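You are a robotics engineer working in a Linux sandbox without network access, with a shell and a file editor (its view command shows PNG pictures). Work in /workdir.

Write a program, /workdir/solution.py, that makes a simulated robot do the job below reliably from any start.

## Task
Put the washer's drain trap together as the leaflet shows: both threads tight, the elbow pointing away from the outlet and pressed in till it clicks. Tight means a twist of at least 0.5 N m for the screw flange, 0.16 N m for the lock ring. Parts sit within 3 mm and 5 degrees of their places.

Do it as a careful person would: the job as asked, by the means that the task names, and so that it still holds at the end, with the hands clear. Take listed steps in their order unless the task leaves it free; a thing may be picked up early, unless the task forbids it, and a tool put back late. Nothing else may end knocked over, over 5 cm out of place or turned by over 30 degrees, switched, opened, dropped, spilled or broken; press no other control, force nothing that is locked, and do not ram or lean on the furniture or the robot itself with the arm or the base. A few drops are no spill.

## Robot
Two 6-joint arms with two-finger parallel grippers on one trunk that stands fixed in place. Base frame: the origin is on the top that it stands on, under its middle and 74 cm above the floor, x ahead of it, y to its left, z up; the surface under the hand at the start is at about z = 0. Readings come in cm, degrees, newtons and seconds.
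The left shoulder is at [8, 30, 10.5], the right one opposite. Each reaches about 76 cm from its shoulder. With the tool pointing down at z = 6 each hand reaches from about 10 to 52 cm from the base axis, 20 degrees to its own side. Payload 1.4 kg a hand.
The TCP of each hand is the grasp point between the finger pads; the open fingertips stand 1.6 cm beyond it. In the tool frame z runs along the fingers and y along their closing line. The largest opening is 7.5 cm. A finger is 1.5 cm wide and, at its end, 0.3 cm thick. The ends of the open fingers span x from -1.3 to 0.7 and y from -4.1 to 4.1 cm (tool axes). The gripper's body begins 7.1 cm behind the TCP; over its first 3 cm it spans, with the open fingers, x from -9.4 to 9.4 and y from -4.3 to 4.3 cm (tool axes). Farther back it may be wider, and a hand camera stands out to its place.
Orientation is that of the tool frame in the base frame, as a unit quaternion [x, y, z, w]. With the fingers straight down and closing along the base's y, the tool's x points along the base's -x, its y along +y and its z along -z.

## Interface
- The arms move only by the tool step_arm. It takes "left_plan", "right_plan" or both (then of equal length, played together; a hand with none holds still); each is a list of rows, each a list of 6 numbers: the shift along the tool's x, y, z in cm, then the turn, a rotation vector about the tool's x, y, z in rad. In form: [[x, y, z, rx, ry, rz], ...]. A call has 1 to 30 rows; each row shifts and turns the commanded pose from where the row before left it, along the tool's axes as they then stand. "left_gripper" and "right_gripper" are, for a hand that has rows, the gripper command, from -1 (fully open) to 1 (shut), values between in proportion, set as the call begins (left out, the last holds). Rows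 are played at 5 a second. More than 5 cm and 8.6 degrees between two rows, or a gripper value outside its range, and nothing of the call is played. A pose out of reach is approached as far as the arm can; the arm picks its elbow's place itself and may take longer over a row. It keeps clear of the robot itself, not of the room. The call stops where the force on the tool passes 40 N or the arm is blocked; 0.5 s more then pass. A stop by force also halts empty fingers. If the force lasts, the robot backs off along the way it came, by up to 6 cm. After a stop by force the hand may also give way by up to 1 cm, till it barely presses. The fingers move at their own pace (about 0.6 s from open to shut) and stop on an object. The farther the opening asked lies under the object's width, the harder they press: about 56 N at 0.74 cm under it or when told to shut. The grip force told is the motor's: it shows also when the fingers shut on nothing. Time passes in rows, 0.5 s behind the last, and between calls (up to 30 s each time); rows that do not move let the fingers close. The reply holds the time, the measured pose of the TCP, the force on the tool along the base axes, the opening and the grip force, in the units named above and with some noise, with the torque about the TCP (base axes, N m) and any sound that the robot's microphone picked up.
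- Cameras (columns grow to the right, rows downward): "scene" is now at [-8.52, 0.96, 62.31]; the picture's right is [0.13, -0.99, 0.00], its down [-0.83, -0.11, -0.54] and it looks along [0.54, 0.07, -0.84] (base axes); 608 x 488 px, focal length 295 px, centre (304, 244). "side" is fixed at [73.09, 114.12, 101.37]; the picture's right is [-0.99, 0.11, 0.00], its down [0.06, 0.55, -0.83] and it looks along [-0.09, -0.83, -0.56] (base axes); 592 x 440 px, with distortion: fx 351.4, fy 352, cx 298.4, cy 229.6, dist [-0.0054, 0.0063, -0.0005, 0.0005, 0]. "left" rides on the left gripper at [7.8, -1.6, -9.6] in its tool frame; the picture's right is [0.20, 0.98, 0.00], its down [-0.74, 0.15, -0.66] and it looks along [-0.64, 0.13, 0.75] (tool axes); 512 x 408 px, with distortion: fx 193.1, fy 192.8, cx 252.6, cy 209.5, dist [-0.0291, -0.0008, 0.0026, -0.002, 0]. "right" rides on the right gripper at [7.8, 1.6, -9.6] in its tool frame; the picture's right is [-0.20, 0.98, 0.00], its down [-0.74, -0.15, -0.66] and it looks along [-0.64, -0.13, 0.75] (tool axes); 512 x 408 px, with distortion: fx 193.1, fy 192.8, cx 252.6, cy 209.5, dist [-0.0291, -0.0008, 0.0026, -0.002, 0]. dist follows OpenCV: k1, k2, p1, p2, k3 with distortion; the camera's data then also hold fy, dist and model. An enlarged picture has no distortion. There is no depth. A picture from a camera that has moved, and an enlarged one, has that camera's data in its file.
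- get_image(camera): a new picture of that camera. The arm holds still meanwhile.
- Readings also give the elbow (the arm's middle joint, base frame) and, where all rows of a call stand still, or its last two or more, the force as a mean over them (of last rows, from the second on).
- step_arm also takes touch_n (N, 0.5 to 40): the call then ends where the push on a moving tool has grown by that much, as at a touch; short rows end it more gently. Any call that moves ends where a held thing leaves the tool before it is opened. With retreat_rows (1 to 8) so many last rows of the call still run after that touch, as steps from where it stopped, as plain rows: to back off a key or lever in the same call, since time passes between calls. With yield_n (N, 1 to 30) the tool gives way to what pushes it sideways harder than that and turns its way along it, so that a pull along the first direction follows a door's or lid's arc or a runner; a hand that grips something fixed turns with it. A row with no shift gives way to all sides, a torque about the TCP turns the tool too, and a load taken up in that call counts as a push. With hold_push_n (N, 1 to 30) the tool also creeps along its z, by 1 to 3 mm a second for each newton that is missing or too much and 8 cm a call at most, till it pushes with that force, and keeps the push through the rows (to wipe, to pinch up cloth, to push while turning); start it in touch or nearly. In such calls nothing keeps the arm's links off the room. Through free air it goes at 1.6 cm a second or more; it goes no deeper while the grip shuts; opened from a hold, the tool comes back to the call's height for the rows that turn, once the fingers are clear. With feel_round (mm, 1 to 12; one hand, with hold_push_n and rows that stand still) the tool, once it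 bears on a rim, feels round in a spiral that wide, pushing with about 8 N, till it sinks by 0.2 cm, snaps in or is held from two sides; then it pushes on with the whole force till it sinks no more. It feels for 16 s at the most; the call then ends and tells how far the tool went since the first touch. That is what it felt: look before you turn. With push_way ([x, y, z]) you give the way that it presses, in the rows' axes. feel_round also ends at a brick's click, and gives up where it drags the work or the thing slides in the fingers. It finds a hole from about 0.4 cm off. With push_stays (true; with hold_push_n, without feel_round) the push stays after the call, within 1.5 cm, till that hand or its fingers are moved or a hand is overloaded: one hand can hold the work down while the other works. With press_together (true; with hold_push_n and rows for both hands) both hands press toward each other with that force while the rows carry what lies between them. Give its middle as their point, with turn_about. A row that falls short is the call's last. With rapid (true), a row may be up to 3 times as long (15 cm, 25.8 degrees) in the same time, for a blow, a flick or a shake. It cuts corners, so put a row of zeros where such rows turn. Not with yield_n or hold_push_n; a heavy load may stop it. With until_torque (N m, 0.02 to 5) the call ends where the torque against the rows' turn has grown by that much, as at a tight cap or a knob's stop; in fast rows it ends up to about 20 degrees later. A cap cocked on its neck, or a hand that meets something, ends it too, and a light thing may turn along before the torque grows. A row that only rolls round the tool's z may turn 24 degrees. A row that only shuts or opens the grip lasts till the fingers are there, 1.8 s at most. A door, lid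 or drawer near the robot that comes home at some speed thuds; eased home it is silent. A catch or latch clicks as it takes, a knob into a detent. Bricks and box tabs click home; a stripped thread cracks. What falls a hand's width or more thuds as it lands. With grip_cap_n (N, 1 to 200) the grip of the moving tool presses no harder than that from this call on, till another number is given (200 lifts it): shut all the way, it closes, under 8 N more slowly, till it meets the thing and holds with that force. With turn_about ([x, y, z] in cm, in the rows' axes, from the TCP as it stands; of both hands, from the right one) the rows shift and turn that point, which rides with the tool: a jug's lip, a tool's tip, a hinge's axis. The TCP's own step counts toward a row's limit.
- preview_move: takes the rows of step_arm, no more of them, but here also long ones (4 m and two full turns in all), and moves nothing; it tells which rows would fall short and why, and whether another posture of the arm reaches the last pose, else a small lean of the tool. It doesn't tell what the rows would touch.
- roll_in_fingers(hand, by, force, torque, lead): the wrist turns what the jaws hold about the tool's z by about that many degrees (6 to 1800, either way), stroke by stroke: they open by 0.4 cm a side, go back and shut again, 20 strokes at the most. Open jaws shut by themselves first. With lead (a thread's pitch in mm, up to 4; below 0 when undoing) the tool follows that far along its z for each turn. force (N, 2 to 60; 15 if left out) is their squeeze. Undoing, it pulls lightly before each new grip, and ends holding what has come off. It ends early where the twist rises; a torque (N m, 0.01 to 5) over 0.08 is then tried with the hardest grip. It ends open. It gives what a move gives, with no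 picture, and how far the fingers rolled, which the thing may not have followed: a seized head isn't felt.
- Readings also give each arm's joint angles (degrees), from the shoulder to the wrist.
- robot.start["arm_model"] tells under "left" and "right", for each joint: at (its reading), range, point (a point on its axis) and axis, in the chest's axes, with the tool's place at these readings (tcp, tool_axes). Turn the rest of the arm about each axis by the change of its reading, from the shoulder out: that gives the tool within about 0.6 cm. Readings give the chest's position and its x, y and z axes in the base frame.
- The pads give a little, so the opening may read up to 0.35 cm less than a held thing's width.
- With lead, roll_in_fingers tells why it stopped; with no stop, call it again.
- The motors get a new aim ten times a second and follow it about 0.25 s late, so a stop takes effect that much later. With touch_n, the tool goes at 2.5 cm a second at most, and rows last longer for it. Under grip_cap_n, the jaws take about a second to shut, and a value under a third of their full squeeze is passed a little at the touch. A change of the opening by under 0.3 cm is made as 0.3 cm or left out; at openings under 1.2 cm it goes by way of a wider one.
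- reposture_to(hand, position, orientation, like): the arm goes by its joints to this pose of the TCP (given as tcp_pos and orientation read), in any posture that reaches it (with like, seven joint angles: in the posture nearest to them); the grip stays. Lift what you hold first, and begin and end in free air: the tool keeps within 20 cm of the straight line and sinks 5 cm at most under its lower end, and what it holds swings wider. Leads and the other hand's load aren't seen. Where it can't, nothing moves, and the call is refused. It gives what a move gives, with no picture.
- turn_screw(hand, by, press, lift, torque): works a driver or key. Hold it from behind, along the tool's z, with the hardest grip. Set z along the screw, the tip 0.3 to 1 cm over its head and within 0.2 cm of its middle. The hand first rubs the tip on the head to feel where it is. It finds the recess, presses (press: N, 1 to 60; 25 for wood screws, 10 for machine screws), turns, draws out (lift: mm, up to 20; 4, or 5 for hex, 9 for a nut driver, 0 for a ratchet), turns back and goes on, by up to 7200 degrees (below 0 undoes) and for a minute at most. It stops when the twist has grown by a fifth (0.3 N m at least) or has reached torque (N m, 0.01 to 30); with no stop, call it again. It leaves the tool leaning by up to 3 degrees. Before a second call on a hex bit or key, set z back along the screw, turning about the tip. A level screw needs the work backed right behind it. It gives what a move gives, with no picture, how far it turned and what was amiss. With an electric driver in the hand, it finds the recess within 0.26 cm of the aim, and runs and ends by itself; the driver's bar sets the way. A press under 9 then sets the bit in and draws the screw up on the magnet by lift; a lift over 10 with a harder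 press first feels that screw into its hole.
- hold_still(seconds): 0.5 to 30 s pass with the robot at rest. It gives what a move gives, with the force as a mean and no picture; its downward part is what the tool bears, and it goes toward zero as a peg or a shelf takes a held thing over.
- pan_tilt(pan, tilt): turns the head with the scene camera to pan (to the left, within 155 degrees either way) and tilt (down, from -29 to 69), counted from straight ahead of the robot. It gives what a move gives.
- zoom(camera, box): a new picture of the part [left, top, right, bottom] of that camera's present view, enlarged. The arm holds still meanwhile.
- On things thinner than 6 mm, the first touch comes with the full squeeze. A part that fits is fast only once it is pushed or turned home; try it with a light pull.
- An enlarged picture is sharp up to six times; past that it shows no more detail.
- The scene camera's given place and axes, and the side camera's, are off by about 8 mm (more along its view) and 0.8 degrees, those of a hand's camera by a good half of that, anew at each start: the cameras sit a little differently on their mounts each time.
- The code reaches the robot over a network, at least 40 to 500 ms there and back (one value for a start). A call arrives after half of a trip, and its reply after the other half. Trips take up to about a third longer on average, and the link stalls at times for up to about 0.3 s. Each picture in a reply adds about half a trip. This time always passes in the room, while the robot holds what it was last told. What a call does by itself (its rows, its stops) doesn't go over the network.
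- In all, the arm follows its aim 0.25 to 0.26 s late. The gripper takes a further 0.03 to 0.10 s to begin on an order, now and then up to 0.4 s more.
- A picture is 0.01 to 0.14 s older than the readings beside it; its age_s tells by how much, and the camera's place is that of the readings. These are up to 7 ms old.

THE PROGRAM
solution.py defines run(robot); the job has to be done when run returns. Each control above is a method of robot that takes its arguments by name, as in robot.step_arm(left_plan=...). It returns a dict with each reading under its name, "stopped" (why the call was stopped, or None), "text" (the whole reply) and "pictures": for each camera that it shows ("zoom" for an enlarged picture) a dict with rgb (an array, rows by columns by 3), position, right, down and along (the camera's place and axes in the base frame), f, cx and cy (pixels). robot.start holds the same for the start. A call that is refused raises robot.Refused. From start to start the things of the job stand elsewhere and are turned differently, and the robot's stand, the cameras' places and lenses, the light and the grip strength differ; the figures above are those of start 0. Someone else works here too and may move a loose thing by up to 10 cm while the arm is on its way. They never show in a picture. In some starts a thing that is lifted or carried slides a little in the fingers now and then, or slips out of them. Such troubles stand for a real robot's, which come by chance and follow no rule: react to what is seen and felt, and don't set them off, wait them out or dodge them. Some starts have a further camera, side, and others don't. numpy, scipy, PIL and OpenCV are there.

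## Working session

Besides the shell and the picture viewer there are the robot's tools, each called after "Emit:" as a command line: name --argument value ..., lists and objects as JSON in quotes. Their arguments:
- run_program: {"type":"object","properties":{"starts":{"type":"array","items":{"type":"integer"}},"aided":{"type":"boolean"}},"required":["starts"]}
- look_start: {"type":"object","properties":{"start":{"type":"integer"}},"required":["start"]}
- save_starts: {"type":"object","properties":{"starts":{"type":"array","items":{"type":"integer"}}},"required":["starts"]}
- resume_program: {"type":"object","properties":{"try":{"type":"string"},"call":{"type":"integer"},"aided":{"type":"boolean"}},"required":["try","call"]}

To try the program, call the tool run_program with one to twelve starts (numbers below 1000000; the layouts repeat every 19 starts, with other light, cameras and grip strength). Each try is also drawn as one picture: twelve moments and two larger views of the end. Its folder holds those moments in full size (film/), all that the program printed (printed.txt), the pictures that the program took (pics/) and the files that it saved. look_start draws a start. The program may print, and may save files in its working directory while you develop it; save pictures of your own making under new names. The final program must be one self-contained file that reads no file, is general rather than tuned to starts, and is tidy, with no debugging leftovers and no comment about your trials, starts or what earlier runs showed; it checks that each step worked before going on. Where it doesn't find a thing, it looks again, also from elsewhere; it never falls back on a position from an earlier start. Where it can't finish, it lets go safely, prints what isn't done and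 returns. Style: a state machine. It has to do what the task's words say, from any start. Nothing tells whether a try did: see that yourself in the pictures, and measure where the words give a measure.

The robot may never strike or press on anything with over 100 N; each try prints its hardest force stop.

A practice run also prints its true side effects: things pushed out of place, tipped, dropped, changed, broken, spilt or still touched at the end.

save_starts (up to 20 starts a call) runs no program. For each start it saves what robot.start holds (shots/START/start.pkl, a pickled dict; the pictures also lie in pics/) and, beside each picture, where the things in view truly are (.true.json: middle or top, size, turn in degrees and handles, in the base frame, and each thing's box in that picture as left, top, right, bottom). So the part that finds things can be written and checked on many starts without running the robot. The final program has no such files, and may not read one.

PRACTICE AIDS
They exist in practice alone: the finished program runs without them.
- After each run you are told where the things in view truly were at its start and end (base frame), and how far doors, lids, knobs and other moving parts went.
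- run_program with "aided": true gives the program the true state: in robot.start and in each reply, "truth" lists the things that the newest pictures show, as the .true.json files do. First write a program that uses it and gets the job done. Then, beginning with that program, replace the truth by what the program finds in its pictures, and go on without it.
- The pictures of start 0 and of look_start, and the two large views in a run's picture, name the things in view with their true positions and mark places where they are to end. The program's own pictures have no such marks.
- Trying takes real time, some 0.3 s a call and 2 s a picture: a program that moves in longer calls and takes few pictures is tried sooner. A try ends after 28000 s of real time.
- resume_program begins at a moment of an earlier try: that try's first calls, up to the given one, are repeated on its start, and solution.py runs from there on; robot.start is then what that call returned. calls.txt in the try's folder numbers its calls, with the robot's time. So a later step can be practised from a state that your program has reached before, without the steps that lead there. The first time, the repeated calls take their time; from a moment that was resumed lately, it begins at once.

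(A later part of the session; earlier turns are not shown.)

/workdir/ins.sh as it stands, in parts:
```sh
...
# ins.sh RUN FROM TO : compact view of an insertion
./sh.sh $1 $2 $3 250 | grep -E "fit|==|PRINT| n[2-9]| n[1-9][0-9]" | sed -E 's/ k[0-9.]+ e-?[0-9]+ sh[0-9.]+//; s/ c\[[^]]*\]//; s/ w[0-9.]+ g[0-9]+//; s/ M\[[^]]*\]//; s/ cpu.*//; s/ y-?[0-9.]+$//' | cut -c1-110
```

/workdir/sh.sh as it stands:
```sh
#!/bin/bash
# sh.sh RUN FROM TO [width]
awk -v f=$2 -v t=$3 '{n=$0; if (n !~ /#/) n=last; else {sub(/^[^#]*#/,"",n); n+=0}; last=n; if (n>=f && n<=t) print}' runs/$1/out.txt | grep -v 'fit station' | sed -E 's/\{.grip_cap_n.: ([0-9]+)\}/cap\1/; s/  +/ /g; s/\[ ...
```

```bash
cd /workdir && cat lib/e_arm.py
```

```text
from d_things import *


# -------------------------------------------------------------------------------------------------------------- arms

WIDEST = 7.5
FRICTION = np.array([.3, .83, .7, .8, .55, .55]) * DEG   # how far each joint trails its command
SAG = np.array([0, 0, .3, 0, 0, 0]) * DEG
STIFFNESS = np.array([80., 80, 80, 10, 10, 10])          # N m for each rad that a command leads its joint
SUBSETS = np.arange(1, 64)[:, None] >> np.arange(6) & 1  # every choice of joints
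PLAY = np.array([.16, .03, .06, .14, .11, .14]) * DEG    # how far each link trails its motor for the gear's play,
FLEX = np.array([.11, .09, .08, .05, .15, .25])          # and what share of the motor's pull it trails besides
# Deviations of an arm's errors: joint zeros, trailing, the base's place and lean, the tool's place and turn.
ERRORS = np.r_[np.array([1, 1, 1, 2, 2, 2.5]) * DEG, [.25] * 6, [.5] * 3, [.45 * DEG] * 3, [.15] * 3, [.3 * DEG] * 3]


class Trouble(Exception):
    """A step did not work out."""


class OutOfReach(Trouble):
    """A move would take a joint past its end."""


class Dropped(Trouble):
    """A part has slipped out of the fingers."""


class Chain:
    """An arm's kinematics. Joints: heading, upper arm from upright, elbow, wrist pitch, wrist side, roll."""

    def __init__(self, start, side):
        model, used = start['arm_model'][side], [0, 1, 3, 4, 5, 6]
        chest = pose(np.array(start['chest axes']).T, start['chest position'])
        points = apply(chest, np.array(model['point'])[used])
        axes = unit(np.array(model['axis'])[used] @ chest[:3, :3].T)
        tool = chest @ pose(Rotation.from_matrix(np.array(model['tool_axes']).T).as_matrix(), model['tcp'])
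        wrist = points[5] + axes[5] * ((points[4] - points[5]) @ axes[5])
        self.wrist, self.base = apply(inv(tool), wrist), np.r_[points[0, :2], points[1, 2]]
        self.shoulder = norm(points[1, :2] - points[0, :2])
        self.lengths = norm(np.diff([points[1], points[2], points[3], wrist], axis=0))
        q = self.joints(tool)
        sense = np.sign((self.frames(q)[2] * axes).sum(1))
        travel = (np.array(model['range']) - np.array(model['at'])[:, None])[used] * DEG
        self.limits = np.sort(q[:, None] + sense[:, None] * travel, 1)
        self.limits[:, 0] = np.maximum(self.limits[:, 0], np.array([-130, -55, 12, -180, -180, -180]) * DEG)
        self.limits[0, 1] = min(self.limits[0, 1], 130 * DEG)       # over the table, and never at full stretch

    def frames(self, q):
        """The tool's pose; the shoulder, elbow and both wrist points; the joints' axes."""
        H, lean = turn(2, q[..., 0]), np.cumsum(q[..., 1:4], -1)[..., None]
        out = H[..., None, :, 0]
        links = self.lengths[:, None] * (np.sin(lean) * out + np.cos(lean) * Z)
        points = self.base + np.cumsum(np.concatenate([self.shoulder * out, links], -2), -2)
        forearm = H @ turn(1, lean[..., 2, 0])
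        R = forearm @ turn(0, q[..., 4]) @ turn(2, q[..., 5])
        axes = np.stack([H[..., 2], H[..., 1], H[..., 1], H[..., 1], forearm[..., 0], R[..., 2]], -2)
        return pose(R, points[..., 3, :] - R @ self.wrist), points, axes

    def tool(self, q):
        return self.frames(q)[0]

    def joints(self, T):
        """The joint angles for tool poses; where one is out of reach, the elbow's is past its limits."""
        wrist = apply(T, self.wrist) - self.base
        heading = heading_of(wrist)
        M = turn(2, -heading) @ T[..., :3, :3]
        pitch = (np.arctan2(M[..., 0, 2], M[..., 2, 2]) + 1) % (2 * np.pi) - 1
        upper, fore, last = self.lengths
        r, z = norm(wrist[..., :2]) - self.shoulder - last * np.sin(pitch), wrist[..., 2] - last * np.cos(pitch)
        cos = np.clip((r * r + z * z - upper ** 2 - fore ** 2) / (2 * upper * fore), -1, 1)
        elbow = np.arccos(cos)
        lean = np.arctan2(r, z) - np.arctan2(fore * np.sin(elbow), upper + fore * cos)
        return np.stack([heading, lean, elbow, pitch - lean - elbow, np.arcsin(np.clip(-M[..., 1, 2], -1, 1)),
                         np.arctan2(M[..., 1, 0], M[..., 1, 1])], -1)

    def margin(self, q):
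        """The least angle left to a joint's end, or to where the wrist would pass over the arm's own base."""
        ahead = (np.sin(np.cumsum(q[..., 1:4], -1)) @ self.lengths + self.shoulder - 4) / 20
        return np.minimum(np.minimum(q - self.limits[:, 0], self.limits[:, 1] - q).min(-1), ahead)


def hand_balls(width, camera):
    """Balls (x, y, z, radius) that cover a hand, in the tool's frame."""
    balls = []
    for z, thick in ((1.42, .3), (.7, .42), (-.1, .58), (-1., .78), (-2., 1.15), (-3.2, 1.65), (-4.7, 2.2)):
        edge = -.55 - .89 * (1.57 - z) + thick / 2
        for x in np.linspace(.7 - thick / 2, edge, 2 + int((.7 - edge) / (thick + .9))):
            balls += [(x, side * (width + thick) / 2, z, thick / 2) for side in (1, -1)]
    for x in np.linspace(-.4, -8.4, 4):
        balls += [(x, side * (width / 2 + 1.1), -6.5, 1.4) for side in (1, -1)]
        balls += [(x, y, -7.7, 1.4) for y in (-3.2, 0, 3.2)]
    balls += [(-4.4, 0, z, 3.4) for z in (-10.5, -13.5, -16.5)] + [(-8.3, 0, -9.5, 2.)]
    balls += [(8.5, camera[1], -10.4, 2.), (5.2, .8 * camera[1], -11.3, 1.1), (2., .5 * camera[1], -12., 1.1)]
    return np.array(balls)


class Arm:
    """One arm. Its poses are true ones in the station's frame, as far as its errors are known."""

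    def __init__(self, robot, side):
        self.robot, self.side, self.chain = robot, side, Chain(robot.start, side)
        self.lens = robot.start['pictures'][side]
        self.command = self.read(robot.start)
        self.reply, self.q, self.play = robot.start, self.chain.joints(self.command), np.zeros(6)
        self.given_mount = self.mount = inv(self.command) @ camera_pose(self.lens)
        self.stand, self.errors = np.eye(4), np.zeros(len(ERRORS))
        self.opening, self.cast = WIDEST, np.zeros(2)
        self.load, self.hold = None, None       # the part in the hand and its pose in the tool's frame
        self.bias = np.zeros(6)                 # what the joints have fallen short by when coming down on a pose
        self.unsure = False                     # the robot has changed its command by itself
        self.hindered = False                   # it did not go all the way in the last call
        self.clicked = False

    def read(self, reply):
        return pose(Rotation.from_quat(reply[self.side + '_orientation']).as_matrix(), reply[self.side + '_tcp_pos'])

    @property
    def width(self):
        return self.reply[self.side + '_gripper_width']

    @property
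    def tool(self):
        return self.tool_at(self.q, self.trail)

    @property
    def base(self):
        return apply(self.stand, self.chain.base)

    def true_frames(self):
        """What goes before and after the nominal chain."""
        base = pose(p=self.chain.base)
        return self.stand @ base @ from_twist(self.errors[12:18]) @ inv(base), from_twist(self.errors[18:])

    @property
    def trail(self):
        return PLAY * self.play + FLEX * self.pull

    def lag(self, trail):
        return self.errors[:6] - (1 + self.errors[6:12]) * trail

    def tool_at(self, q, trail=0.):
        before, after = self.true_frames()
        return before @ self.chain.tool(q + self.lag(trail)) @ after

    def joints_for(self, T, trail=0.):
        before, after = self.true_frames()
        return self.chain.joints(inv(before) @ T @ inv(after)) - self.lag(trail)

    def balls(self, q, width=None):
        """Centres and radii of balls round the hand and the links; the upper arm's are the last five."""
        hand = hand_balls(self.width if width is None else width, self.mount[:3, 3])
        points = self.chain.frames(q + self.lag(0.))[1]
        links = [points[..., k, None, :] + t[:, None] * (points[..., k + 1, None, :] - points[..., k, None, :])
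                 for k, t in ((2, np.array([.4, .8])), (1, np.linspace(.2, 1, 5)), (0, np.linspace(0, 1, 5)))]
        links = apply(self.true_frames()[0], np.concatenate(links, -2))
        return (np.concatenate([apply(self.tool_at(q), hand[:, :3]), links], -2),
                np.r_[hand[:, 3], 3.8, 3.8, np.full(10, 4.6)])

    def note(self, reading):
        q = self.chain.joints(reading)
        self.play, self.q = np.clip(self.play + (q - self.q) / PLAY, -1, 1), q

    def plan(self, commands):
        poses = np.concatenate([[self.command], commands])
        return {self.side + '_plan': twist_to(np.eye(4), inv(poses[:-1]) @ poses[1:], np.zeros(3)).round(5).tolist()}

    def would_follow(self, way):
        """Whether the robot, which keeps clear of itself, would go through joint waypoints."""
        path = np.concatenate([np.linspace(a, b, 30 // len(way) + 1)[1:] for a, b in zip([self.q, *way], way)])
        return 'short' not in self.robot.preview_move(**self.plan(self.chain.tool(path)))['text']

    def send(self, commands, opening=None, **options):
        """Plays commanded poses as rows. True if they ended at the torque asked for; any other stop is trouble."""
        if opening is not None:
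            self.opening = opening
            options[self.side + '_gripper'] = float(np.clip(1 - 2 * opening / WIDEST, -1, 1))
        pieces = []
        for a, b in zip([self.command, *commands], commands):
            step = twist_to(a, b, a[:3, 3])
            pieces.append(between(a, b, int(max(norm(step[:3]) / 4.5, norm(step[3:]) / .145)) + 1, np.zeros(3)))
        commands = np.concatenate(pieces)
        for first in range(0, len(commands), 30):
            self.reply = self.robot.step_arm(**self.plan(commands[first:first + 30]), **options)
            self.note(self.read(self.reply))
            self.command, text = commands[:first + 30][-1], self.reply['text']
            self.clicked |= bool(re.search(r'heard:.*(snap|click)', text))
            self.hindered = 'out of reach' in text
            self.unsure |= self.hindered
            if self.reply['stopped'] or 'commanded pose is now' in text:
                self.command, self.unsure = self.read(self.reply), True
                if 'torque grew' in text:
                    return True
                if 'left the tool' in text:
                    raise Dropped('the %s hand lost what it held' % self.side)
                raise Trouble('the %s arm was stopped' % self.side)
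        return False

    def resync(self):
        """Has the robot aim at the pose it stands in, so that its command is known again."""
        if not self.unsure:
            return
        self.command, self.unsure = self.read(self.reply), False
        position, orientation, like = [self.reply[self.side + '_' + name]
                                       for name in ('tcp_pos', 'orientation', 'joint angles')]
        with suppress(self.robot.Refused):
            self.reply = self.robot.reposture_to(hand=self.side, position=position, orientation=orientation, like=like)
            self.note(self.read(self.reply))

    @property
    def friction(self):
        """How far the joints trail their command; the shoulder's share grows with the hand's distance."""
        reach = norm(apply(self.chain.tool(self.q), -10 * Z)[:2] - self.chain.base[:2]) - self.chain.shoulder
        return FRICTION * [1, max(reach / 30, .3), 1, 1, 1, 1]

    @property
    def pull(self):
        """How far the joints' commands lead them."""
        return self.chain.joints(self.command) - self.q + SAG

    def aims(self, q):
        return self.chain.tool(np.clip(q - SAG, *(self.chain.limits + [.3 * DEG, -.3 * DEG]).T))

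    def follow(self, path, touching=False, bias=0., **options):
        """Moves through joint angles, leading each joint by what its friction takes, and by a bias."""
        friction, leads = self.friction, [self.pull]
        for step in np.diff([self.q, *path], axis=0):
            leads.append(np.clip(leads[-1] + 8 * step, -friction, friction))
        stopped = self.send(self.aims(path + leads[1:] + bias), **options)
        self.unsure |= not touching and (np.abs(self.q - path[-1]) > friction + 2 * DEG).any()
        return stopped

    def swing(self, goal, pace=3.):
        """Moves straight in joint space, by `pace` a row at most."""
        fine = self.chain.tool(np.linspace(self.q, goal, 21))
        steps = twist_to(np.eye(4), inv(fine[:-1]) @ fine[1:], np.zeros(3))
        count = int(20 * max(norm(steps[:, :3]).max() / pace, norm(steps[:, 3:]).max() / (pace * 2.3 * DEG))) + 1
        self.follow(np.linspace(self.q, goal, count + 1)[1:])

    def trace(self, poses, **options):
        """Moves the tool through poses."""
        most = PLAY + FLEX * self.friction
        trail = np.clip(self.trail + self.joints_for(poses[-1], self.trail) - self.q, -most, most)
        path = self.joints_for(poses, trail)
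        if self.chain.margin(path).min() < -1 * DEG:
            raise OutOfReach('the %s arm cannot reach' % self.side)
        return self.follow(path, **options)

    def glide(self, goal, pace=1., pivot=np.zeros(3), **options):
        """Moves the tool straight to a pose, by `pace` a row at most."""
        twist = twist_to(self.tool, goal, self.tool[:3, 3])
        count = int(max(norm(twist[:3]) / pace, norm(twist[3:]) / (min(pace, 2) * 3.5 * DEG))) + 1
        self.trace(between(self.tool, goal, count, pivot), **options)

    def settle(self, goal, point=np.zeros(3), within=.08, height=.12, tries=8):
        """Brings a point of the tool that near its goal. Each step moves few joints, best those already pulling."""
        weights = 1 / np.array([.05, .05, .75 * height, DEG, DEG, 2 * DEG])
        stuck = np.zeros(6)
        for _ in range(tries):
            about, pull, friction = apply(self.tool, point), self.pull, self.friction
            miss = twist_to(self.tool, goal, about)
            if norm(miss[:2]) < within and abs(miss[2]) < height and norm(miss[3:5]) < 1.5 * DEG:
                break
            if self.hindered:
                raise Trouble('the %s arm cannot get there' % self.side)
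            rates = twist_to(self.tool, self.tool_at(self.q + 1e-3 * np.eye(6), self.trail), about) / 1e-3
            J = rates * weights * SUBSETS[..., None]
            normal = J @ J.transpose(0, 2, 1) + np.eye(6) / DEG ** 2
            steps = np.linalg.solve(normal, J @ (miss * weights)[:, None])[..., 0]
            costs = norm((steps @ rates - miss) * weights) ** 2 + norm(steps / DEG) ** 2
            step = steps[(costs + (SUBSETS * np.where(steps * pull > 0, .5, 1.5)).sum(1)).argmin()]
            way = np.sign(step)
            more = np.maximum(.8 * np.abs(step), .25 * friction * stuck)
            lead, before = way * (np.clip(pull * way, .55 * friction, friction + 1.5 * DEG) + more), self.q
            self.send(self.aims(self.q + np.where(way != 0, lead, .5 * pull))[None])
            stuck = (way != 0) & (np.abs(self.q - before) < .03 * DEG)

    def dip(self, goal, gain):
        """Comes down on a pose with each joint from the same side every time, and learns what that misses by."""
        q = self.joints_for(goal)
        side = self.joints_for(shift(z=1.2) @ goal) - q
        if self.chain.margin(np.array([q, q + side])).min() < 0:
            raise OutOfReach('the %s arm cannot reach' % self.side)
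        side = np.where(side < -.15 * DEG, -1, 1) * np.maximum(np.abs(side), .8 * DEG)
        aim = self.joints_for(goal, -np.sign(side) * (PLAY + FLEX * self.friction)) + self.bias
        self.follow(aim + np.array([1, 1, .66, .33, 0])[:, None] * side)
        self.bias = np.clip(self.bias + gain * (self.joints_for(goal, self.trail) - self.q), -2 * DEG, 2 * DEG)

    def sink(self, depth):
        """Goes on straight down after a dip, with the joints pulling just as they do."""
        poses = shift(z=-np.linspace(0, depth, int(depth / .3) + 2)[1:]) @ self.tool
        self.send(self.aims(self.joints_for(poses, self.trail) + self.pull))

    def leads(self, q, point, force):
        """How far the commands have to lead the joints for a point of the tool to press straight down."""
        tool, points, axes = self.chain.frames(q)
        levers = apply(tool, point)[..., None, :] - points[..., [0, 0, 1, 2, 3, 3], :]
        return -np.cross(axes, levers)[..., 2] / 100 * force / STIFFNESS

    def bear(self, point, force):
        """Presses straight down with a point of the tool, and leaves the hand where it is."""
        lead = self.leads(self.q, point, force)
        self.send(np.array([self.aims(self.q + lead + np.clip(lead, -self.friction, self.friction))] * 3))

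    def lean(self, motion):
        """Moves the command alone, by a motion in the station's frame, and so changes how the tool presses."""
        frame = self.read(self.reply) @ inv(self.tool)
        self.send(np.array([frame @ motion @ inv(frame) @ self.command] * 3))

    @property
    def at_ease(self):
        """The command that takes the motors' pull off the joints, so that the hand stays put."""
        return self.aims(self.q + np.clip(self.pull, -.4 * self.friction, .4 * self.friction))

    def relax(self):
        self.send(self.at_ease[None])

    def open(self, opening):
        self.send(self.command[None], min(opening, WIDEST))

    def shut(self, force):
        """Shuts the fingers and waits for their force."""
        self.send(np.array([self.at_ease] * 4), 0., grip_cap_n=force)
        for _ in range(2):
            if self.reply[self.side + '_grasp_force'] < .75 * force:
                self.send(np.array([self.command] * 2))
```

```bash
cd /workdir && for s in 86 90 91 97 98 93 95; do echo "== $s"; grep -E "^(DROP|PRINT)" runs/047_start$s/out.txt | cut -c1-110 | uniq -c | head -24; done
```

```text
== 86
      1 DROP gasket f0.58 [ 2.83 10.81 12.46]
      1 PRINT Setback: test drop.
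      1 DROP flange f0.35 [ -6.08 -16.7    9.8 ]
      1 PRINT Setback: test drop.
      1 DROP lock ring f0.38 [-1.85 15.88 17.36]
      1 PRINT Setback: test drop.
     11 PRINT Setback: the lock ring sits badly in the fingers.
      1 PRINT Setback: no room for the fingers at the lock ring.
      4 PRINT Setback: the lock ring sits badly in the fingers.
      1 PRINT Not done: not built in: lock ring, bush, elbow.
== 90
      1 DROP cup f0.65 [ 4.37 -4.87 14.91]
      1 PRINT Setback: test drop.
      1 PRINT Setback: the cup sits badly in the fingers.
      1 PRINT Setback: the cup is not where it was.
      1 DROP flange f0.66 [-0.96 -8.29 13.79]
      1 PRINT Setback: test drop.
     16 PRINT Setback: no way to take the flange.
      1 PRINT Not done: not built in: flange, pipe, basket, lock ring, bush, elbow.
== 91
      1 DROP cup f0.86 [ 1.18 -3.29 12.45]
      1 PRINT Setback: test drop.
      2 PRINT Setback: the cup is not seen on the trap.
      2 PRINT Setback: the cup was not found.
      1 PRINT Setback: the cup is not in its place.
      1 PRINT Setback: no way to take the cup.
      1 PRINT Setback: the cup is not in its place.
      1 PRINT Setback: no way to take the cup.
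      1 PRINT Not done: not built in: cup, gasket, flange, pipe, basket, lock ring, bush, elbow.
== 97
      1 DROP gasket f0.49 [ 5.68 10.41 12.93]
      1 PRINT Setback: test drop.
      1 DROP pipe f0.71 [ 4.07 -6.56 14.53]
      1 PRINT Setback: test drop.
     16 PRINT Setback: no way to take the pipe.
      1 PRINT Not done: not built in: pipe, basket, lock ring, bush, elbow.
== 98
      1 PRINT Setback: the cup caught on its way in.
      1 DROP flange f0.28 [-13.75 -16.73   9.52]
      1 PRINT Setback: test drop.
      1 DROP pipe f0.33 [-0.57 -9.43 11.98]
      1 PRINT Setback: test drop.
      1 PRINT Setback: the fingers did not get round the pipe.
      1 DROP basket f0.04 [-17.79  12.1    6.86]
      1 PRINT Setback: test drop.
      1 PRINT Setback: no room for the fingers at the basket.
      1 PRINT Setback: no way to take the basket.
      1 PRINT Setback: no room for the fingers at the basket.
      1 PRINT Setback: no way to take the basket.
     12 PRINT Setback: no room for the fingers at the basket.
      1 PRINT Not done: not built in: basket, lock ring, bush, elbow.
== 93
      1 DROP flange f0.41 [ -8.09 -16.94  13.04]
      1 PRINT Setback: test drop.
      3 PRINT Setback: no free way for the right arm.
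      1 PRINT Setback: the pipe is not where it was.
      1 PRINT Setback: the pipe caught on its way in.
      1 DROP basket f0.92 [-2.49  0.45 17.25]
      1 PRINT Setback: test drop.
      1 DROP lock ring f0.73 [-4.45 -2.17 24.14]
      1 PRINT Setback: test drop.
      1 PRINT Setback: the lock ring is not where it was.
      1 PRINT Setback: no room for the fingers at the lock ring.
      1 PRINT Setback: the lock ring sits badly in the fingers.
      1 PRINT Setback: the lock ring is not seen on the trap.
      1 PRINT Setback: the lock ring is not in its place.
      1 DROP bush f0.93 [-1.42  2.66 20.9 ]
      1 PRINT Setback: test drop.
      1 PRINT The drain trap is put together.
== 95
      1 PRINT Setback: the gasket is not seen on the trap.
      1 PRINT Setback: the gasket is not where it was.
      1 PRINT Setback: the gasket was not found.
      1 DROP flange f0.36 [ -3.35 -16.15  10.4 ]
      1 PRINT Setback: test drop.
      1 DROP pipe f0.45 [  6.56 -15.32  11.64]
      1 PRINT Setback: test drop.
      1 DROP basket f0.74 [-2.46  3.82 17.12]
      1 PRINT Setback: test drop.
      1 PRINT Setback: the basket is not in its place.
      1 DROP bush f0.24 [-19.47   8.4    8.73]
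      1 PRINT Setback: test drop.
      1 PRINT Setback: the left hand lost what it held.
      1 PRINT Setback: the fingers did not get round the bush.
      2 PRINT Setback: the bush sits badly in the fingers.
      1 DROP elbow f0.27 [-20.18   2.53  16.43]
      1 PRINT Setback: test drop.
      1 PRINT Setback: the fingers did not get round the elbow.
      1 PRINT The drain trap is put together.
```

```bash
cd /workdir && grep -nE "^==|PRINT" runs/047_start95/out.txt | sed -n 10,36p | cut -c1-120; grep -E "fit gasket" runs/047_start95/out.txt | sed -E 's/ from\([^)]*\)//; s/  +/ /g' | cut -c1-170 | sed -n 1,40p
```

```text
173:== #132 cup check cpu63 wall480 t248
177:== #134 cup next_part cpu63 wall484 t248
178:== #134 gasket pick cpu63 wall484 t248
193:== #148 gasket carry cpu64 wall508 t272
201:== #154 gasket align cpu65 wall529 t282
219:== #168 gasket insert cpu67 wall563 t300
224:== #171 gasket let_go cpu68 wall570 t302
227:== #173 gasket withdraw cpu68 wall576 t306
229:== #174 gasket check cpu68 wall578 t308
233:== #176 gasket nudge_gasket cpu68 wall580 t308
245:== #187 gasket check cpu68 wall599 t326
251:== #190 gasket nudge_gasket cpu70 wall608 t331
265:== #203 gasket check cpu71 wall636 t353
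271:PRINT Setback: the gasket is not seen on the trap.
273:== #206 gasket recover cpu72 wall643 t357
277:== #209 gasket find_again cpu72 wall648 t363
299:== #226 gasket pick cpu85 wall701 t399
306:PRINT Setback: the gasket is not where it was.
308:== #231 gasket recover cpu85 wall717 t415
312:== #234 gasket find_again cpu85 wall721 t420
398:PRINT Setback: the gasket was not found.
400:== #329 gasket recover cpu115 wall944 t607
404:== #332 gasket find_again cpu115 wall952 t616
443:== #371 gasket pick cpu128 wall1043 t692
467:== #394 gasket carry cpu129 wall1075 t724
476:== #401 gasket align cpu130 wall1100 t740
485:== #407 gasket insert cpu131 wall1112 t746
 #61 fit gasket v1 s0.69 k0.92 e45 sh0.90 (3.56 21.12 1.95 t0.4@-109 y-0) c[ 3.56 21.11 2.25] TRUE [ 3.5 21. 2.4] t0 y-90.0
 #63 fit gasket v1 s0.71 k0.91 e48 sh0.93 (3.71 20.99 2.03 t0.2@-136 y0) c[ 3.7 20.99 2.33] TRUE [ 3.5 21. 2.4] t0 y-90.0
 #63 fit gasket v2 s0.70 k0.92 e93 sh0.93 (3.64 21.05 1.98 t0.3@-119 y0) c[ 3.64 21.05 2.28] TRUE [ 3.5 21. 2.4] t0 y-90.0
 #139 fit gasket v1 s0.69 k0.90 e45 sh0.91 (3.46 20.89 1.99 t0.2@72 y0) c[ 3.46 20.89 2.29] TRUE [ 3.5 21. 2.4] t0 y-90.0
 #141 fit gasket v1 s0.64 k0.90 e37 sh0.84 (3.45 20.97 1.99 t0.1@-143 y0) c[ 3.45 20.97 2.29] TRUE [ 3.5 21. 2.4] t0 y-90.0
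 #148 fit gasket v1 s0.75 k0.87 e44 sh0.76 (3.15 20.95 5.41 t0.4@-5 y0) c[ 3.16 20.95 5.71] TRUE [ 3.2 21. 5.8] t1 y-90.0
 #151 fit gasket v1 s0.69 k0.91 e38 sh0.76 (-0.05 0.01 12.70 t0.1@87 y39) c[-0.05 0.01 13. ] TRUE [-0.2 0.1 13.1] t1 y-50.0
 #154 fit gasket v2 s0.69 k0.89 e70 sh0.76 (-0.16 0.11 12.86 t0.6@20 y39) c[-0.15 0.11 13.16] TRUE [-0.2 0.2 13.1] t1 y-49.0
 #159 fit gasket v2 s0.66 k0.90 e67 sh0.76 (-0.13 -0.04 10.96 t0.5@151 y40) c[-0.13 -0.04 11.26] TRUE [-0.2 0. 11.2] t0 y-48.0
 #165 fit gasket v2 s0.65 k0.90 e66 sh0.76 (-0.05 0.16 10.97 t0.1@-164 y40) c[-0.05 0.16 11.27] TRUE [-0.1 0.2 11.2] t0 y-48.0
 #168 fit gasket v2 s0.61 k0.88 e59 sh0.77 (-0.02 0.10 11.27 t0.2@-19 y40) c[-0.02 0.1 11.57] TRUE [-0.1 0.1 11.5] t0 y-48.0
 #171 fit gasket v2 s0.49 k0.90 e39 sh0.76 (-0.07 0.11 10.28 t0.2@-95 y40) c[-0.07 0.11 10.58] TRUE [-0.1 0.1 10.5] t0 y-47.0
 #176 fit gasket v2 s0.52 k0.89 e50 sh0.95 (0.07 -0.01 9.85 t0.9@-146 y40) c[ 0.06 -0.01 10.15] TRUE [-0.1 0.1 10.2] t2 y-47.0
 #190 fit gasket v2 s0.25 k0.48 e0 sh0.77 (0.01 0.52 9.85 t2.9@-92 y40) c[ 0.01 0.5 10.15] TRUE [ 0.7 1.4 10.2] t5 y-46.0
 #190 fit gasket v2 s0.32 k0.66 e12 sh0.86 (0.49 1.19 10.01 t4.3@64 y41) c[ 0.5 1.21 10.31] TRUE [ 0.7 1.4 10.2] t5 y-46.0
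 #206 fit gasket v2 s0.24 k0.16 e-1 sh0.57 (0.06 -0.03 9.33 t1.0@-26 y40) c[ 0.06 -0.03 9.63] TRUE [1.5 7.8 5.9] t59 y-33.0
 #206 fit gasket v2 s0.15 k0.29 e-18 sh0.83 (0.52 0.95 9.73 t6.7@110 y41) c[ 0.51 0.98 10.03] TRUE [1.5 7.8 5.9] t59 y-33.0
 #214 fit gasket v2 s0.29 k0.23 e5 sh0.71 (-0.14 0.11 9.60 t1.4@17 y3) c[-0.13 0.12 9.9 ] TRUE [1.5 7.8 5.9] t59 y-33.0
 #214 fit gasket v2 s0.17 k0.24 e-15 sh0.82 (-1.76 -0.14 8.44 t39.0@-166 y1) c[-1.94 -0.18 8.67] TRUE [1.5 7.8 5.9] t59 y-33.0
 #218 fit gasket v1 s0.26 k0.07 e0 sh0.84 (13.78 0.59 4.29 t51.0@-1 y90) c[14.01 0.58 4.48] TRUE [1.5 7.8 5.9] t59 y-33.0
 #220 fit gasket v1 s0.30 k0.18 e2 sh0.90 (12.91 -2.26 4.37 t51.6@-5 y88) c[13.14 -2.28 4.56] TRUE [1.5 7.8 5.9] t59 y-33.0
 #220 fit gasket v2 s0.23 k0.07 e-2 sh0.90 (13.13 -2.33 4.48 t53.5@-4 y89) c[13.37 -2.34 4.66] TRUE [1.5 7.8 5.9] t59 y-33.0
 #222 fit gasket v1 s0.21 k0.02 e-3 sh1.00 (2.35 23.57 7.59 t80.6@90 y-180) c[ 2.34 23.87 7.63] TRUE [1.5 7.8 5.9] t59 y-33.0
 #224 fit gasket v1 s0.23 k0.03 e-1 sh1.00 (1.38 26.71 7.16 t68.8@-90 y-0) c[ 1.38 26.43 7.27] TRUE [1.5 7.8 5.9] t59 y-33.0
 #224 fit gasket v2 s0.13 k0.03 e-20 sh0.97 (1.98 23.73 6.98 t80.6@90 y-180) c[ 1.97 24.02 7.03] TRUE [1.5 7.8 5.9] t59 y-33.0
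 #226 fit gasket v1 s0.41 k0.76 e13 sh0.72 (0.91 6.22 4.43 t24.7@53 y136) c[0.99 6.32 4.7 ] TRUE [1.5 7.8 5.9] t59 y-33.0
 #226 fit gasket v1 s0.44 k0.76 e15 sh0.70 (0.88 6.20 4.42 t26.5@56 y136) c[0.96 6.31 4.68] TRUE [1.5 7.8 5.9] t59 y-33.0
 #231 fit gasket v1 s0.21 k0.35 e-3 sh0.68 (0.48 6.03 4.40 t28.0@59 y136) c[0.55 6.15 4.66] TRUE [1.5 7.8 5.9] t59 y-33.0
 #231 fit gasket v1 s0.24 k0.47 e-0 sh0.56 (0.84 6.21 4.27 t42.8@56 y137) c[0.96 6.38 4.49] TRUE [1.5 7.8 5.9] t59 y-33.0
 #238 fit gasket v2 s0.25 k0.19 e0 sh0.72 (-0.11 0.12 9.59 t1.4@11 y3) c[-0.1 0.12 9.89] TRUE [1.5 7.8 5.9] t59 y-33.0
 #238 fit gasket v2 s0.20 k0.24 e-10 sh0.89 (-0.28 0.25 9.98 t2.1@-69 y-5) c[-0.28 0.24 10.28] TRUE [1.5 7.8 5.9] t59 y-33.0
 #242 fit gasket v1 s0.24 k0.00 e-1 sh1.00 (3.27 21.60 6.39 t57.0@91 y-180) c[ 3.27 21.86 6.55] TRUE [1.5 7.8 5.9] t59 y-33.0
 #244 fit gasket v1 s0.27 k0.02 e1 sh0.97 (1.70 19.68 7.22 t72.2@-90 y0) c[ 1.7 19.4 7.31] TRUE [1.5 7.8 5.9] t59 y-33.0
 #244 fit gasket v2 s0.13 k0.02 e-20 sh1.00 (2.88 21.98 5.86 t57.1@91 y-180) c[ 2.88 22.23 6.02] TRUE [1.5 7.8 5.9] t59 y-33.0
 #246 fit gasket v1 s0.21 k0.04 e-2 sh0.92 (14.12 22.70 4.51 t51.5@-5 y88) c[14.35 22.68 4.7 ] TRUE [1.5 7.8 5.9] t59 y-33.0
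 #248 fit gasket v1 s0.16 k0.05 e-4 sh1.00 (14.21 22.15 5.11 t66.2@-0 y90) c[14.49 22.15 5.23] TRUE [1.5 7.8 5.9] t59 y-33.0
 #248 fit gasket v2 s0.14 k0.04 e-16 sh1.00 (14.39 22.66 4.57 t50.2@-4 y88) c[14.62 22.64 4.76] TRUE [1.5 7.8 5.9] t59 y-33.0
 #250 fit gasket v1 s0.16 k0.04 e-4 sh0.94 (13.94 19.66 4.47 t52.8@-0 y90) c[14.18 19.66 4.65] TRUE [1.5 7.8 5.9] t59 y-33.0
 #266 fit gasket v1 s0.08 k0.01 e-9 sh1.00 (4.74 38.76 5.04 t62.7@-2 y89) c[ 5.01 38.75 5.18] TRUE [1.5 7.8 5.9] t59 y-33.0
 #268 fit gasket v1 s0.05 k0.01 e-16 sh0.91 (-3.97 34.69 5.20 t71.7@-16 y71) c[-3.69 34.61 5.29] TRUE [1.5 7.8 5.9] t59 y-33.0
```

```bash
cd /workdir && grep -nE -B3 -A3 "no free way" runs/047_start93/out.txt | sed -E 's/ from\([^)]*\)//; s/  +/ /g' | cut -c1-170
```

```text
301- #225 fit flange v1 s0.33 k0.36 e13 sh0.95 (-5.23 -16.94 5.39 t19.4@173 y-90) c[ -6.02 -16.84 7.66] TRUE [ -6.1 -16.9 7.6] t16 y168.0
302- #225 fit flange v1 s0.32 k0.36 e13 sh0.95 (-5.23 -16.94 5.40 t19.4@173 y-90) c[ -6.02 -16.84 7.66] TRUE [ -6.1 -16.9 7.6] t16 y168.0
303-== #225 flange carry cpu78 wall639 t362
304:PRINT Setback: no free way for the right arm.
305- at travel:166 < carry:133 < carry:8
306-== #225 flange recover cpu88 wall653 t362
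307- #226 r n1 tool(-6.84 -16.75 8.88 t141.1@-3 y-7) w5.54 g33 F[ 0.5 -0.4 -2.3] M[ 0.02 -0.06 -0.03] 
--
309- #228 fit flange v1 s0.33 k0.32 e12 sh0.94 (-5.59 -17.24 6.03 t17.3@170 y-90) c[ -6.29 -17.13 8.32] TRUE [ -6.4 -17.1 8.4] t16 y168.0
310- #228 fit flange v1 s0.33 k0.38 e12 sh0.93 (-5.54 -17.23 6.16 t19.1@172 y-89) c[ -6.32 -17.12 8.43] TRUE [ -6.4 -17.1 8.4] t16 y168.0
311-== #228 flange carry cpu89 wall673 t375
312:PRINT Setback: no free way for the right arm.
313- at travel:166 < carry:133 < carry:8
314-== #228 flange recover cpu97 wall683 t375
315- #229 r n1 tool(-7.18 -17.06 9.72 t141.7@-4 y-9) w5.54 g33 F[ 1.3 1.1 -2.2] M[ 0.05 -0.06 -0.04] 
--
317- #231 fit flange v1 s0.32 k0.35 e12 sh0.94 (-5.90 -17.50 7.00 t18.3@170 y-90) c[ -6.64 -17.36 9.28] TRUE [ -6.8 -17.4 9.3] t15 y169.0
318- #231 fit flange v1 s0.32 k0.36 e12 sh0.94 (-5.91 -17.50 7.00 t18.2@169 y-91) c[ -6.65 -17.36 9.28] TRUE [ -6.8 -17.4 9.3] t15 y169.0
319-== #231 flange carry cpu99 wall702 t387
320:PRINT Setback: no free way for the right arm.
321- at travel:166 < carry:133 < carry:8
322-== #231 flange recover cpu107 wall712 t387
323- #232 r n1 tool(-7.48 -17.29 10.47 t142.5@-4 y-10) w5.54 g33 F[ 0.7 1.4 -0.5] M[-0.03 -0.02 -0.01] 
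```

```bash
cd /workdir && ./sh.sh 047_start95 171 206 190; ls runs/047_start95/dbg | sed -n 1,200p | grep -E "^0(176|190|206)"
```

```text
 #171 fit gasket v2 s0.49 k0.90 e39 sh0.76 (-0.07 0.11 10.28 t0.2@-95 y40) c[-0.07 0.11 10.58] TRUE [-0.1 0.1 10.5] t0 y-47.0
== #171 gasket let_go cpu68 wall570 t302
 #172 l n1 tool(-4.12 -3.27 11.85 t170.4@-48 y-48) w0.72 g32 F[1.4 -1.1 0.2] M[-0.01 0.01 -0.06] 
 #173 l n1 open1.5 tool(-4.12 -3.29 11.85 t170.4@-48 y-48) w1.52 g0 F[1.2 -1.1 0.6] M[0.01 0.01 -0.04] 
== #173 gasket withdraw cpu68 wall576 t306
 #174 l n8 tool(-4.53 -2.72 16.64 t170.3@-48 y-48) w1.52 g0 F[-3.8 3.5 -3.2] M[-0.07 -0.04 0.07] 
== #174 gasket check cpu68 wall578 t308
 #176 fit gasket v2 s0.52 k0.89 e50 sh0.95 (0.07 -0.01 9.85 t0.9@-146 y40) c[0.06 -0.01 10.15] TRUE [-0.1 0.1 10.2] t2 y-47.0
== #176 gasket nudge_gasket cpu68 wall580 t308
 #177 r n13 tool(-12.36 -43.53 29.87 t133.2@-20 y-24) w6.47 g0 F[0.1 0.2 -2.2] M[0. -0.11 0.08] 
 #178 l n4 open0.0 cap10 tool(-4.57 -2.66 16.97 t170.3@-48 y-48) w0.00 g6 F[0.8 -0.7 1.6] M[0. 0.01 -0.01] 
 #179 l n2 tool(-4.57 -2.66 16.97 t170.3@-48 y-48) w0.00 g7 F[1.7 -1.5 1.3] M[0.06 0.02 0.03] 
 #180 l n2 tool(-4.57 -2.66 16.97 t170.3@-48 y-48) w0.00 g6 F[1. -1.2 1.1] M[0.04 0.04 -0.01] 
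 #181 l n3 tool(-3.66 -5.42 14.18 t170.3@-32 y-33) w0.00 g7 F[-4.4 5.2 -3. ] M[0.01 0.07 -0.06] 
 #183 l n6 tool(-3.48 -5.66 11.26 t170.3@-30 y-29) w0.00 g6 F[4.6 -4.2 1.7] M[0.06 0.05 -0.05] 
 #184 l n1 tool(-3.55 -5.73 10.98 t170.3@-30 y-30) w0.00 g7 F[4.2 -3.3 3. ] M[0.05 0. -0.02] 
 #185 l n4 tool(-3.08 -5.24 10.77 t170.2@-34 y-38) w0.00 g7 F[3.9 -5.9 1.9] M[0.06 0.01 0.06] 
 #186 l n2 tool(-3.82 -5.45 10.79 t170.8@-31 y-32) w0.00 g6 F[1. -0.6 -1.1] M[-0.05 -0.05 -0.08] 
 #187 l n4 open7.5 tool(-3.96 -6.16 14.14 t169.7@-32 y-36) w7.50 g0 F[-4.1 4.6 -2.7] M[-0.09 0.01 0.06] 
== #187 gasket check cpu68 wall599 t326
 #188 r n19 tool(3.37 -21.77 19.24 t127.6@91 y80) w6.47 g0 F[-4.6 1.4 -3.4] M[-0.11 0.01 -0.06] 
 #190 fit gasket v2 s0.25 k0.48 e0 sh0.77 (0.01 0.52 9.85 t2.9@-92 y40) c[0.01 0.5 10.15] TRUE [0.7 1.4 10.2] t5 y-46.0
 #190 fit gasket v2 s0.32 k0.66 e12 sh0.86 (0.49 1.19 10.01 t4.3@64 y41) c[0.5 1.21 10.31] TRUE [0.7 1.4 10.2] t5 y-46.0
== #190 gasket nudge_gasket cpu70 wall608 t331
 #191 r n19 tool(-12.57 -43.26 29.97 t133.4@-19 y-22) w6.47 g0 F[0. 0.6 2.3] M[0.01 0.09 0.08] 
 #192 l n4 open0.0 cap10 tool(-4.05 -6.01 14.11 t170.2@-31 y-32) w5.70 g0 F[-2.7 1.9 -1.7] M[-0.02 0. 0.02] 
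 #193 l n2 tool(-4.04 -6.02 14.11 t170.2@-31 y-33) w3.60 g0 F[-1.8 2.6 -2.3] M[-0.05 0.02 -0.01] 
 #194 l n2 tool(-4.03 -6.03 14.12 t170.2@-31 y-33) w1.80 g0 F[-1. 1.6 -1. ] M[-0.03 -0.01 0. ] 
 #195 l n1 tool(-4.14 -6.74 14.36 t168.9@-34 y-38) w0.00 g0 F[-0.1 0.2 -1.1] M[0.04 0.04 0.03] 
 #196 l n6 tool(2.71 7.02 14.40 t170.1@-13 y-9) w0.00 g0 F[6.5 -3.7 3.6] M[0. 0.04 0.07] 
 #197 l n1 tool(2.37 6.64 13.93 t170.4@-17 y-16) w0.00 g0 F[4.6 -1.9 3.6] M[0.06 0.05 0.05] 
 #199 l n6 tool(2.42 6.57 11.58 t170.5@-21 y-23) w0.00 g0 F[0. -0.5 2.5] M[0.08 0.05 0.08] 
 #200 l n1 tool(2.45 6.57 11.04 t171.4@-21 y-22) w0.00 g0 F[-1.9 0.7 2.3] M[0.03 0.04 0.02] 
 #201 l n4 tool(2.41 6.18 11.09 t170.7@-12 y-5) w0.00 g1 F[5.4 -1. 2.3] M[0.06 0.04 -0.05] 
 #202 l n1 tool(2.50 6.62 10.80 t171.1@-21 y-24) w0.00 g0 F[5. -3.2 1.2] M[0.04 0.07 0.07] 
 #203 l n4 open7.5 tool(2.45 6.80 14.03 t170.5@-22 y-23) w7.50 g0 F[-5. 2.6 -3.4] M[0. -0.04 -0.01] 
== #203 gasket check cpu71 wall636 t353
 #204 r n13 tool(-7.31 -10.96 15.56 t128.6@63 y136) w6.47 g0 F[1.2 -1.1 2.5] M[-0.1 0.01 -0.03] 
 #206 fit gasket v2 s0.24 k0.16 e-1 sh0.57 (0.06 -0.03 9.33 t1.0@-26 y40) c[0.06 -0.03 9.63] TRUE [1.5 7.8 5.9] t59 y-33.0
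 #206 fit gasket v2 s0.15 k0.29 e-18 sh0.83 (0.52 0.95 9.73 t6.7@110 y41) c[0.51 0.98 10.03] TRUE [1.5 7.8 5.9] t59 y-33.0
PRINT Setback: the gasket is not seen on the trap.
 at check:208
== #206 gasket recover cpu72 wall643 t357
0176_074_gasket_0.jpg
0176_074_gasket_1.jpg
0190_075_gasket_0.jpg
0190_075_gasket_1.jpg
0190_076_gasket_0.jpg
0190_076_gasket_1.jpg
0206_077_gasket_0.jpg
0206_077_gasket_1.jpg
0206_078_gasket_0.jpg
0206_078_gasket_1.jpg
```

```bash
cd /workdir && for r in runs/04[0-7]_start*/out.txt; do n=$(grep -c "^== .*nudge_gasket" $r); if [ "$n" != 0 ]; then echo "$r $n"; awk '/^== .*gasket check/{p=1;next} /^== /{if($4=="nudge_gasket")print "   -> nudge"; p=0} p&&/fit gasket/{print}' $r | sed -E 's/ from\([^)]*\)//; s/  +/ /g; s/ k[0-9.]+ e-?[0-9]+ sh[0-9.]+//; s/ c\[[^]]*\]//' | cut -c1-130; fi; done; ls -d runs/04[0-7]_start*/out.txt | wc -l
```

```text
runs/040_start23/out.txt 1
 #189 fit gasket v2 s0.59 e63 sh1.00 (0.05 -0.05 9.86 t0.8@165 y20) TRUE [-0.1 0.1 10.1] t1 y-68.0
 -> nudge
 #204 fit gasket v2 s0.47 e37 sh0.78 (0.05 -0.05 9.80 t0.5@-99 y18) TRUE [ 0.1 0.1 10. ] t0 y-68.0
 #204 fit gasket v2 s0.46 e36 sh0.77 (0.08 -0.06 9.80 t0.3@-87 y18) TRUE [ 0.1 0.1 10. ] t0 y-68.0
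runs/040_start24/out.txt 1
 #173 fit gasket v2 s0.64 e80 sh0.99 (-0.01 -0.08 9.90 t1.4@-145 y38) TRUE [-0.1 -0.1 10.2] t2 y-48.0
 -> nudge
 #187 fit gasket v2 s0.47 e30 sh0.67 (0.02 0.04 9.66 t1.1@35 y36) TRUE [ 0.1 0.2 10. ] t0 y-48.0
runs/040_start27/out.txt 2
 #181 fit gasket v2 s0.72 e91 sh0.87 (-0.07 -0.07 9.87 t1.3@-136 y46) TRUE [-0.1 -0.1 10.1] t1 y-41.0
 -> nudge
 #192 fit gasket v2 s0.60 e59 sh0.78 (0.06 0.09 9.88 t1.5@-135 y48) TRUE [ 0.2 0.2 10.2] t1 y-41.0
 -> nudge
 #205 fit gasket v2 s0.52 e36 sh0.70 (0.11 0.09 9.80 t1.1@-132 y48) TRUE [ 0.2 0.2 10.2] t1 y-41.0
runs/040_start29/out.txt 1
 #157 fit gasket v2 s0.75 e107 sh1.00 (-0.16 -0.09 9.95 t1.8@-146 y54) TRUE [-0.2 -0.1 10.2] t2 y-31.0
 -> nudge
 #176 fit gasket v2 s0.44 e27 sh0.68 (0.02 0.07 9.67 t1.3@22 y56) TRUE [ 0.1 0.1 10. ] t0 y-31.0
 #176 fit gasket v2 s0.43 e26 sh0.73 (0.01 0.15 9.75 t0.5@-17 y63) TRUE [ 0.1 0.1 10. ] t0 y-31.0
runs/040_start32/out.txt 3
 #188 fit gasket v2 s0.61 e76 sh1.00 (-0.04 0.11 9.97 t1.6@93 y-54) TRUE [ 0. 0.1 10.2] t1 y-140.0
 -> nudge
 #202 fit gasket v2 s0.61 e54 sh1.00 (0.08 -0.08 9.96 t0.8@92 y-55) TRUE [ 0.1 -0.2 10.2] t1 y-139.0
 -> nudge
 #216 fit gasket v2 s0.60 e71 sh0.96 (-0.01 -0.19 9.95 t0.9@123 y-54) TRUE [ 0. -0.2 10.2] t1 y-139.0
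 -> nudge
 #233 fit gasket v2 s0.56 e64 sh0.93 (0.13 -0.02 9.91 t0.9@95 y-54) TRUE [ 0.2 0. 10.2] t1 y-139.0
runs/040_start34/out.txt 1
 #158 fit gasket v2 s0.56 e62 sh1.00 (0.03 0.14 9.92 t1.4@111 y40) TRUE [-0.1 0.2 10.2] t2 y-47.0
 -> nudge
 #174 fit gasket v2 s0.65 e57 sh0.90 (-0.09 -0.02 9.84 t0.3@-95 y38) TRUE [ 0.1 -0.2 10. ] t0 y-47.0
runs/040_start36/out.txt 1
 #173 fit gasket v2 s0.71 e94 sh0.95 (-0.30 -0.07 9.99 t2.1@-171 y16) TRUE [-0.4 0. 10.2] t2 y-69.0
 -> nudge
 #184 fit gasket v2 s0.57 e47 sh0.68 (0.07 0.05 9.77 t0.4@-139 y18) TRUE [ 0.2 0. 10.1] t0 y-69.0
runs/046_start74/out.txt 1
 #182 fit gasket v2 s0.55 (0.17 0.31 9.93 t1.3@66 y21) TRUE [ 0.2 0.4 10.2] t2 y-64.0
 -> nudge
 #196 fit gasket v2 s0.66 (-0.02 -0.06 9.80 t0.5@10 y16) TRUE [-0.1 -0.1 10. ] t0 y-64.0
runs/046_start76/out.txt 1
 #164 fit gasket v2 s0.64 (-0.03 0.03 9.89 t1.6@148 y37) TRUE [-0.1 0.1 10.1] t1 y-47.0
 -> nudge
 #185 fit gasket v2 s0.57 (0.03 -0.00 9.83 t0.4@-154 y42) TRUE [ 0.2 -0.1 10.1] t1 y-48.0
runs/046_start77/out.txt 1
 #171 fit gasket v2 s0.67 (-0.05 -0.09 9.91 t0.9@-148 y27) TRUE [-0.1 -0.1 10.2] t1 y-58.0
 -> nudge
 #182 fit gasket v2 s0.53 (0.17 0.04 9.85 t0.4@-153 y32) TRUE [ 0.2 0.1 10.2] t1 y-58.0
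runs/046_start80/out.txt 1
 #185 fit gasket v2 s0.38 (-0.00 -0.02 9.92 t0.8@-131 y10) TRUE [ 0.3 -0.2 10.2] t2 y-79.0
 #185 fit gasket v2 s0.58 (0.29 -0.18 9.99 t2.1@-45 y20) TRUE [ 0.3 -0.2 10.2] t2 y-79.0
 -> nudge
 #198 fit gasket v2 s0.67 (-0.04 0.06 9.73 t0.3@46 y6) TRUE [-0.1 0.1 10. ] t0 y-78.0
runs/046_start82/out.txt 1
 #187 fit gasket v2 s0.70 (0.01 -0.22 10.02 t1.9@-90 y44) TRUE [ 0. -0.2 10.2] t2 y-45.0
 -> nudge
 #201 fit gasket v2 s0.69 (0.00 0.07 9.83 t0.3@-9 y47) TRUE [ 0. 0.1 10. ] t0 y-46.0
runs/046_start83/out.txt 1
 #176 fit gasket v2 s0.59 (-0.04 -0.09 9.93 t1.2@-137 y38) TRUE [-0.1 -0.1 10.2] t2 y-47.0
 -> nudge
 #190 fit gasket v2 s0.57 (0.02 0.09 9.77 t0.5@-151 y36) TRUE [ 0.1 0.2 10.1] t0 y-47.0
runs/046_start84/out.txt 1
 #187 fit gasket v2 s0.66 (-0.06 -0.08 9.89 t1.4@-109 y66) TRUE [ 0. -0.1 10.2] t2 y-28.0
 -> nudge
 #201 fit gasket v2 s0.74 (0.07 0.04 9.83 t0.4@-113 y58) TRUE [ 0.1 0.1 10. ] t0 y-28.0
runs/047_start86/out.txt 1
 #217 fit gasket v2 s0.69 (-0.05 -0.02 9.93 t0.8@170 y63) TRUE [-0.1 0. 10.1] t1 y-146.0
 -> nudge
 #230 fit gasket v2 s0.56 (0.09 -0.00 9.78 t0.8@-173 y57) TRUE [ 0.1 0. 10. ] t0 y-146.0
runs/047_start87/out.txt 1
 #206 fit gasket v2 s0.70 (0.08 0.02 9.88 t0.5@-113 y34) TRUE [ 0.1 0. 10.1] t0 y-55.0
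 -> nudge
 #222 fit gasket v2 s0.67 (0.07 0.08 9.76 t0.4@-104 y35) TRUE [-0.1 0.2 10.1] t0 y-55.0
runs/047_start88/out.txt 1
 #242 fit gasket v2 s0.69 (0.07 -0.24 10.01 t1.9@-74 y67) TRUE [ 0.1 -0.2 10.2] t2 y-29.0
 -> nudge
 #255 fit gasket v2 s0.69 (-0.01 0.07 9.72 t0.2@-31 y56) TRUE [-0.1 0.1 10. ] t0 y-29.0
runs/047_start89/out.txt 1
 #248 fit gasket v2 s0.43 (-0.10 -0.08 9.98 t1.1@-160 y10) TRUE [ 0.3 -0.2 10.2] t2 y-79.0
 #248 fit gasket v2 s0.56 (0.33 -0.12 10.00 t2.0@-28 y14) TRUE [ 0.3 -0.2 10.2] t2 y-79.0
 -> nudge
 #264 fit gasket v2 s0.59 (-0.00 0.01 9.76 t0.2@-28 y10) TRUE [-0.2 0.1 10. ] t0 y-78.0
runs/047_start95/out.txt 3
 #176 fit gasket v2 s0.52 (0.07 -0.01 9.85 t0.9@-146 y40) TRUE [-0.1 0.1 10.2] t2 y-47.0
 -> nudge
 #190 fit gasket v2 s0.25 (0.01 0.52 9.85 t2.9@-92 y40) TRUE [ 0.7 1.4 10.2] t5 y-46.0
 #190 fit gasket v2 s0.32 (0.49 1.19 10.01 t4.3@64 y41) TRUE [ 0.7 1.4 10.2] t5 y-46.0
 -> nudge
 #206 fit gasket v2 s0.24 (0.06 -0.03 9.33 t1.0@-26 y40) TRUE [1.5 7.8 5.9] t59 y-33.0
 #206 fit gasket v2 s0.15 (0.52 0.95 9.73 t6.7@110 y41) TRUE [1.5 7.8 5.9] t59 y-33.0
 #415 fit gasket v2 s0.59 (-0.04 0.00 9.89 t1.4@165 y35) TRUE [-0.1 0. 10.2] t2 y176.0
 -> nudge
 #430 fit gasket v2 s0.69 (0.08 0.02 9.78 t0.3@148 y44) TRUE [ 0.2 -0.1 10. ] t0 y176.0
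61
```

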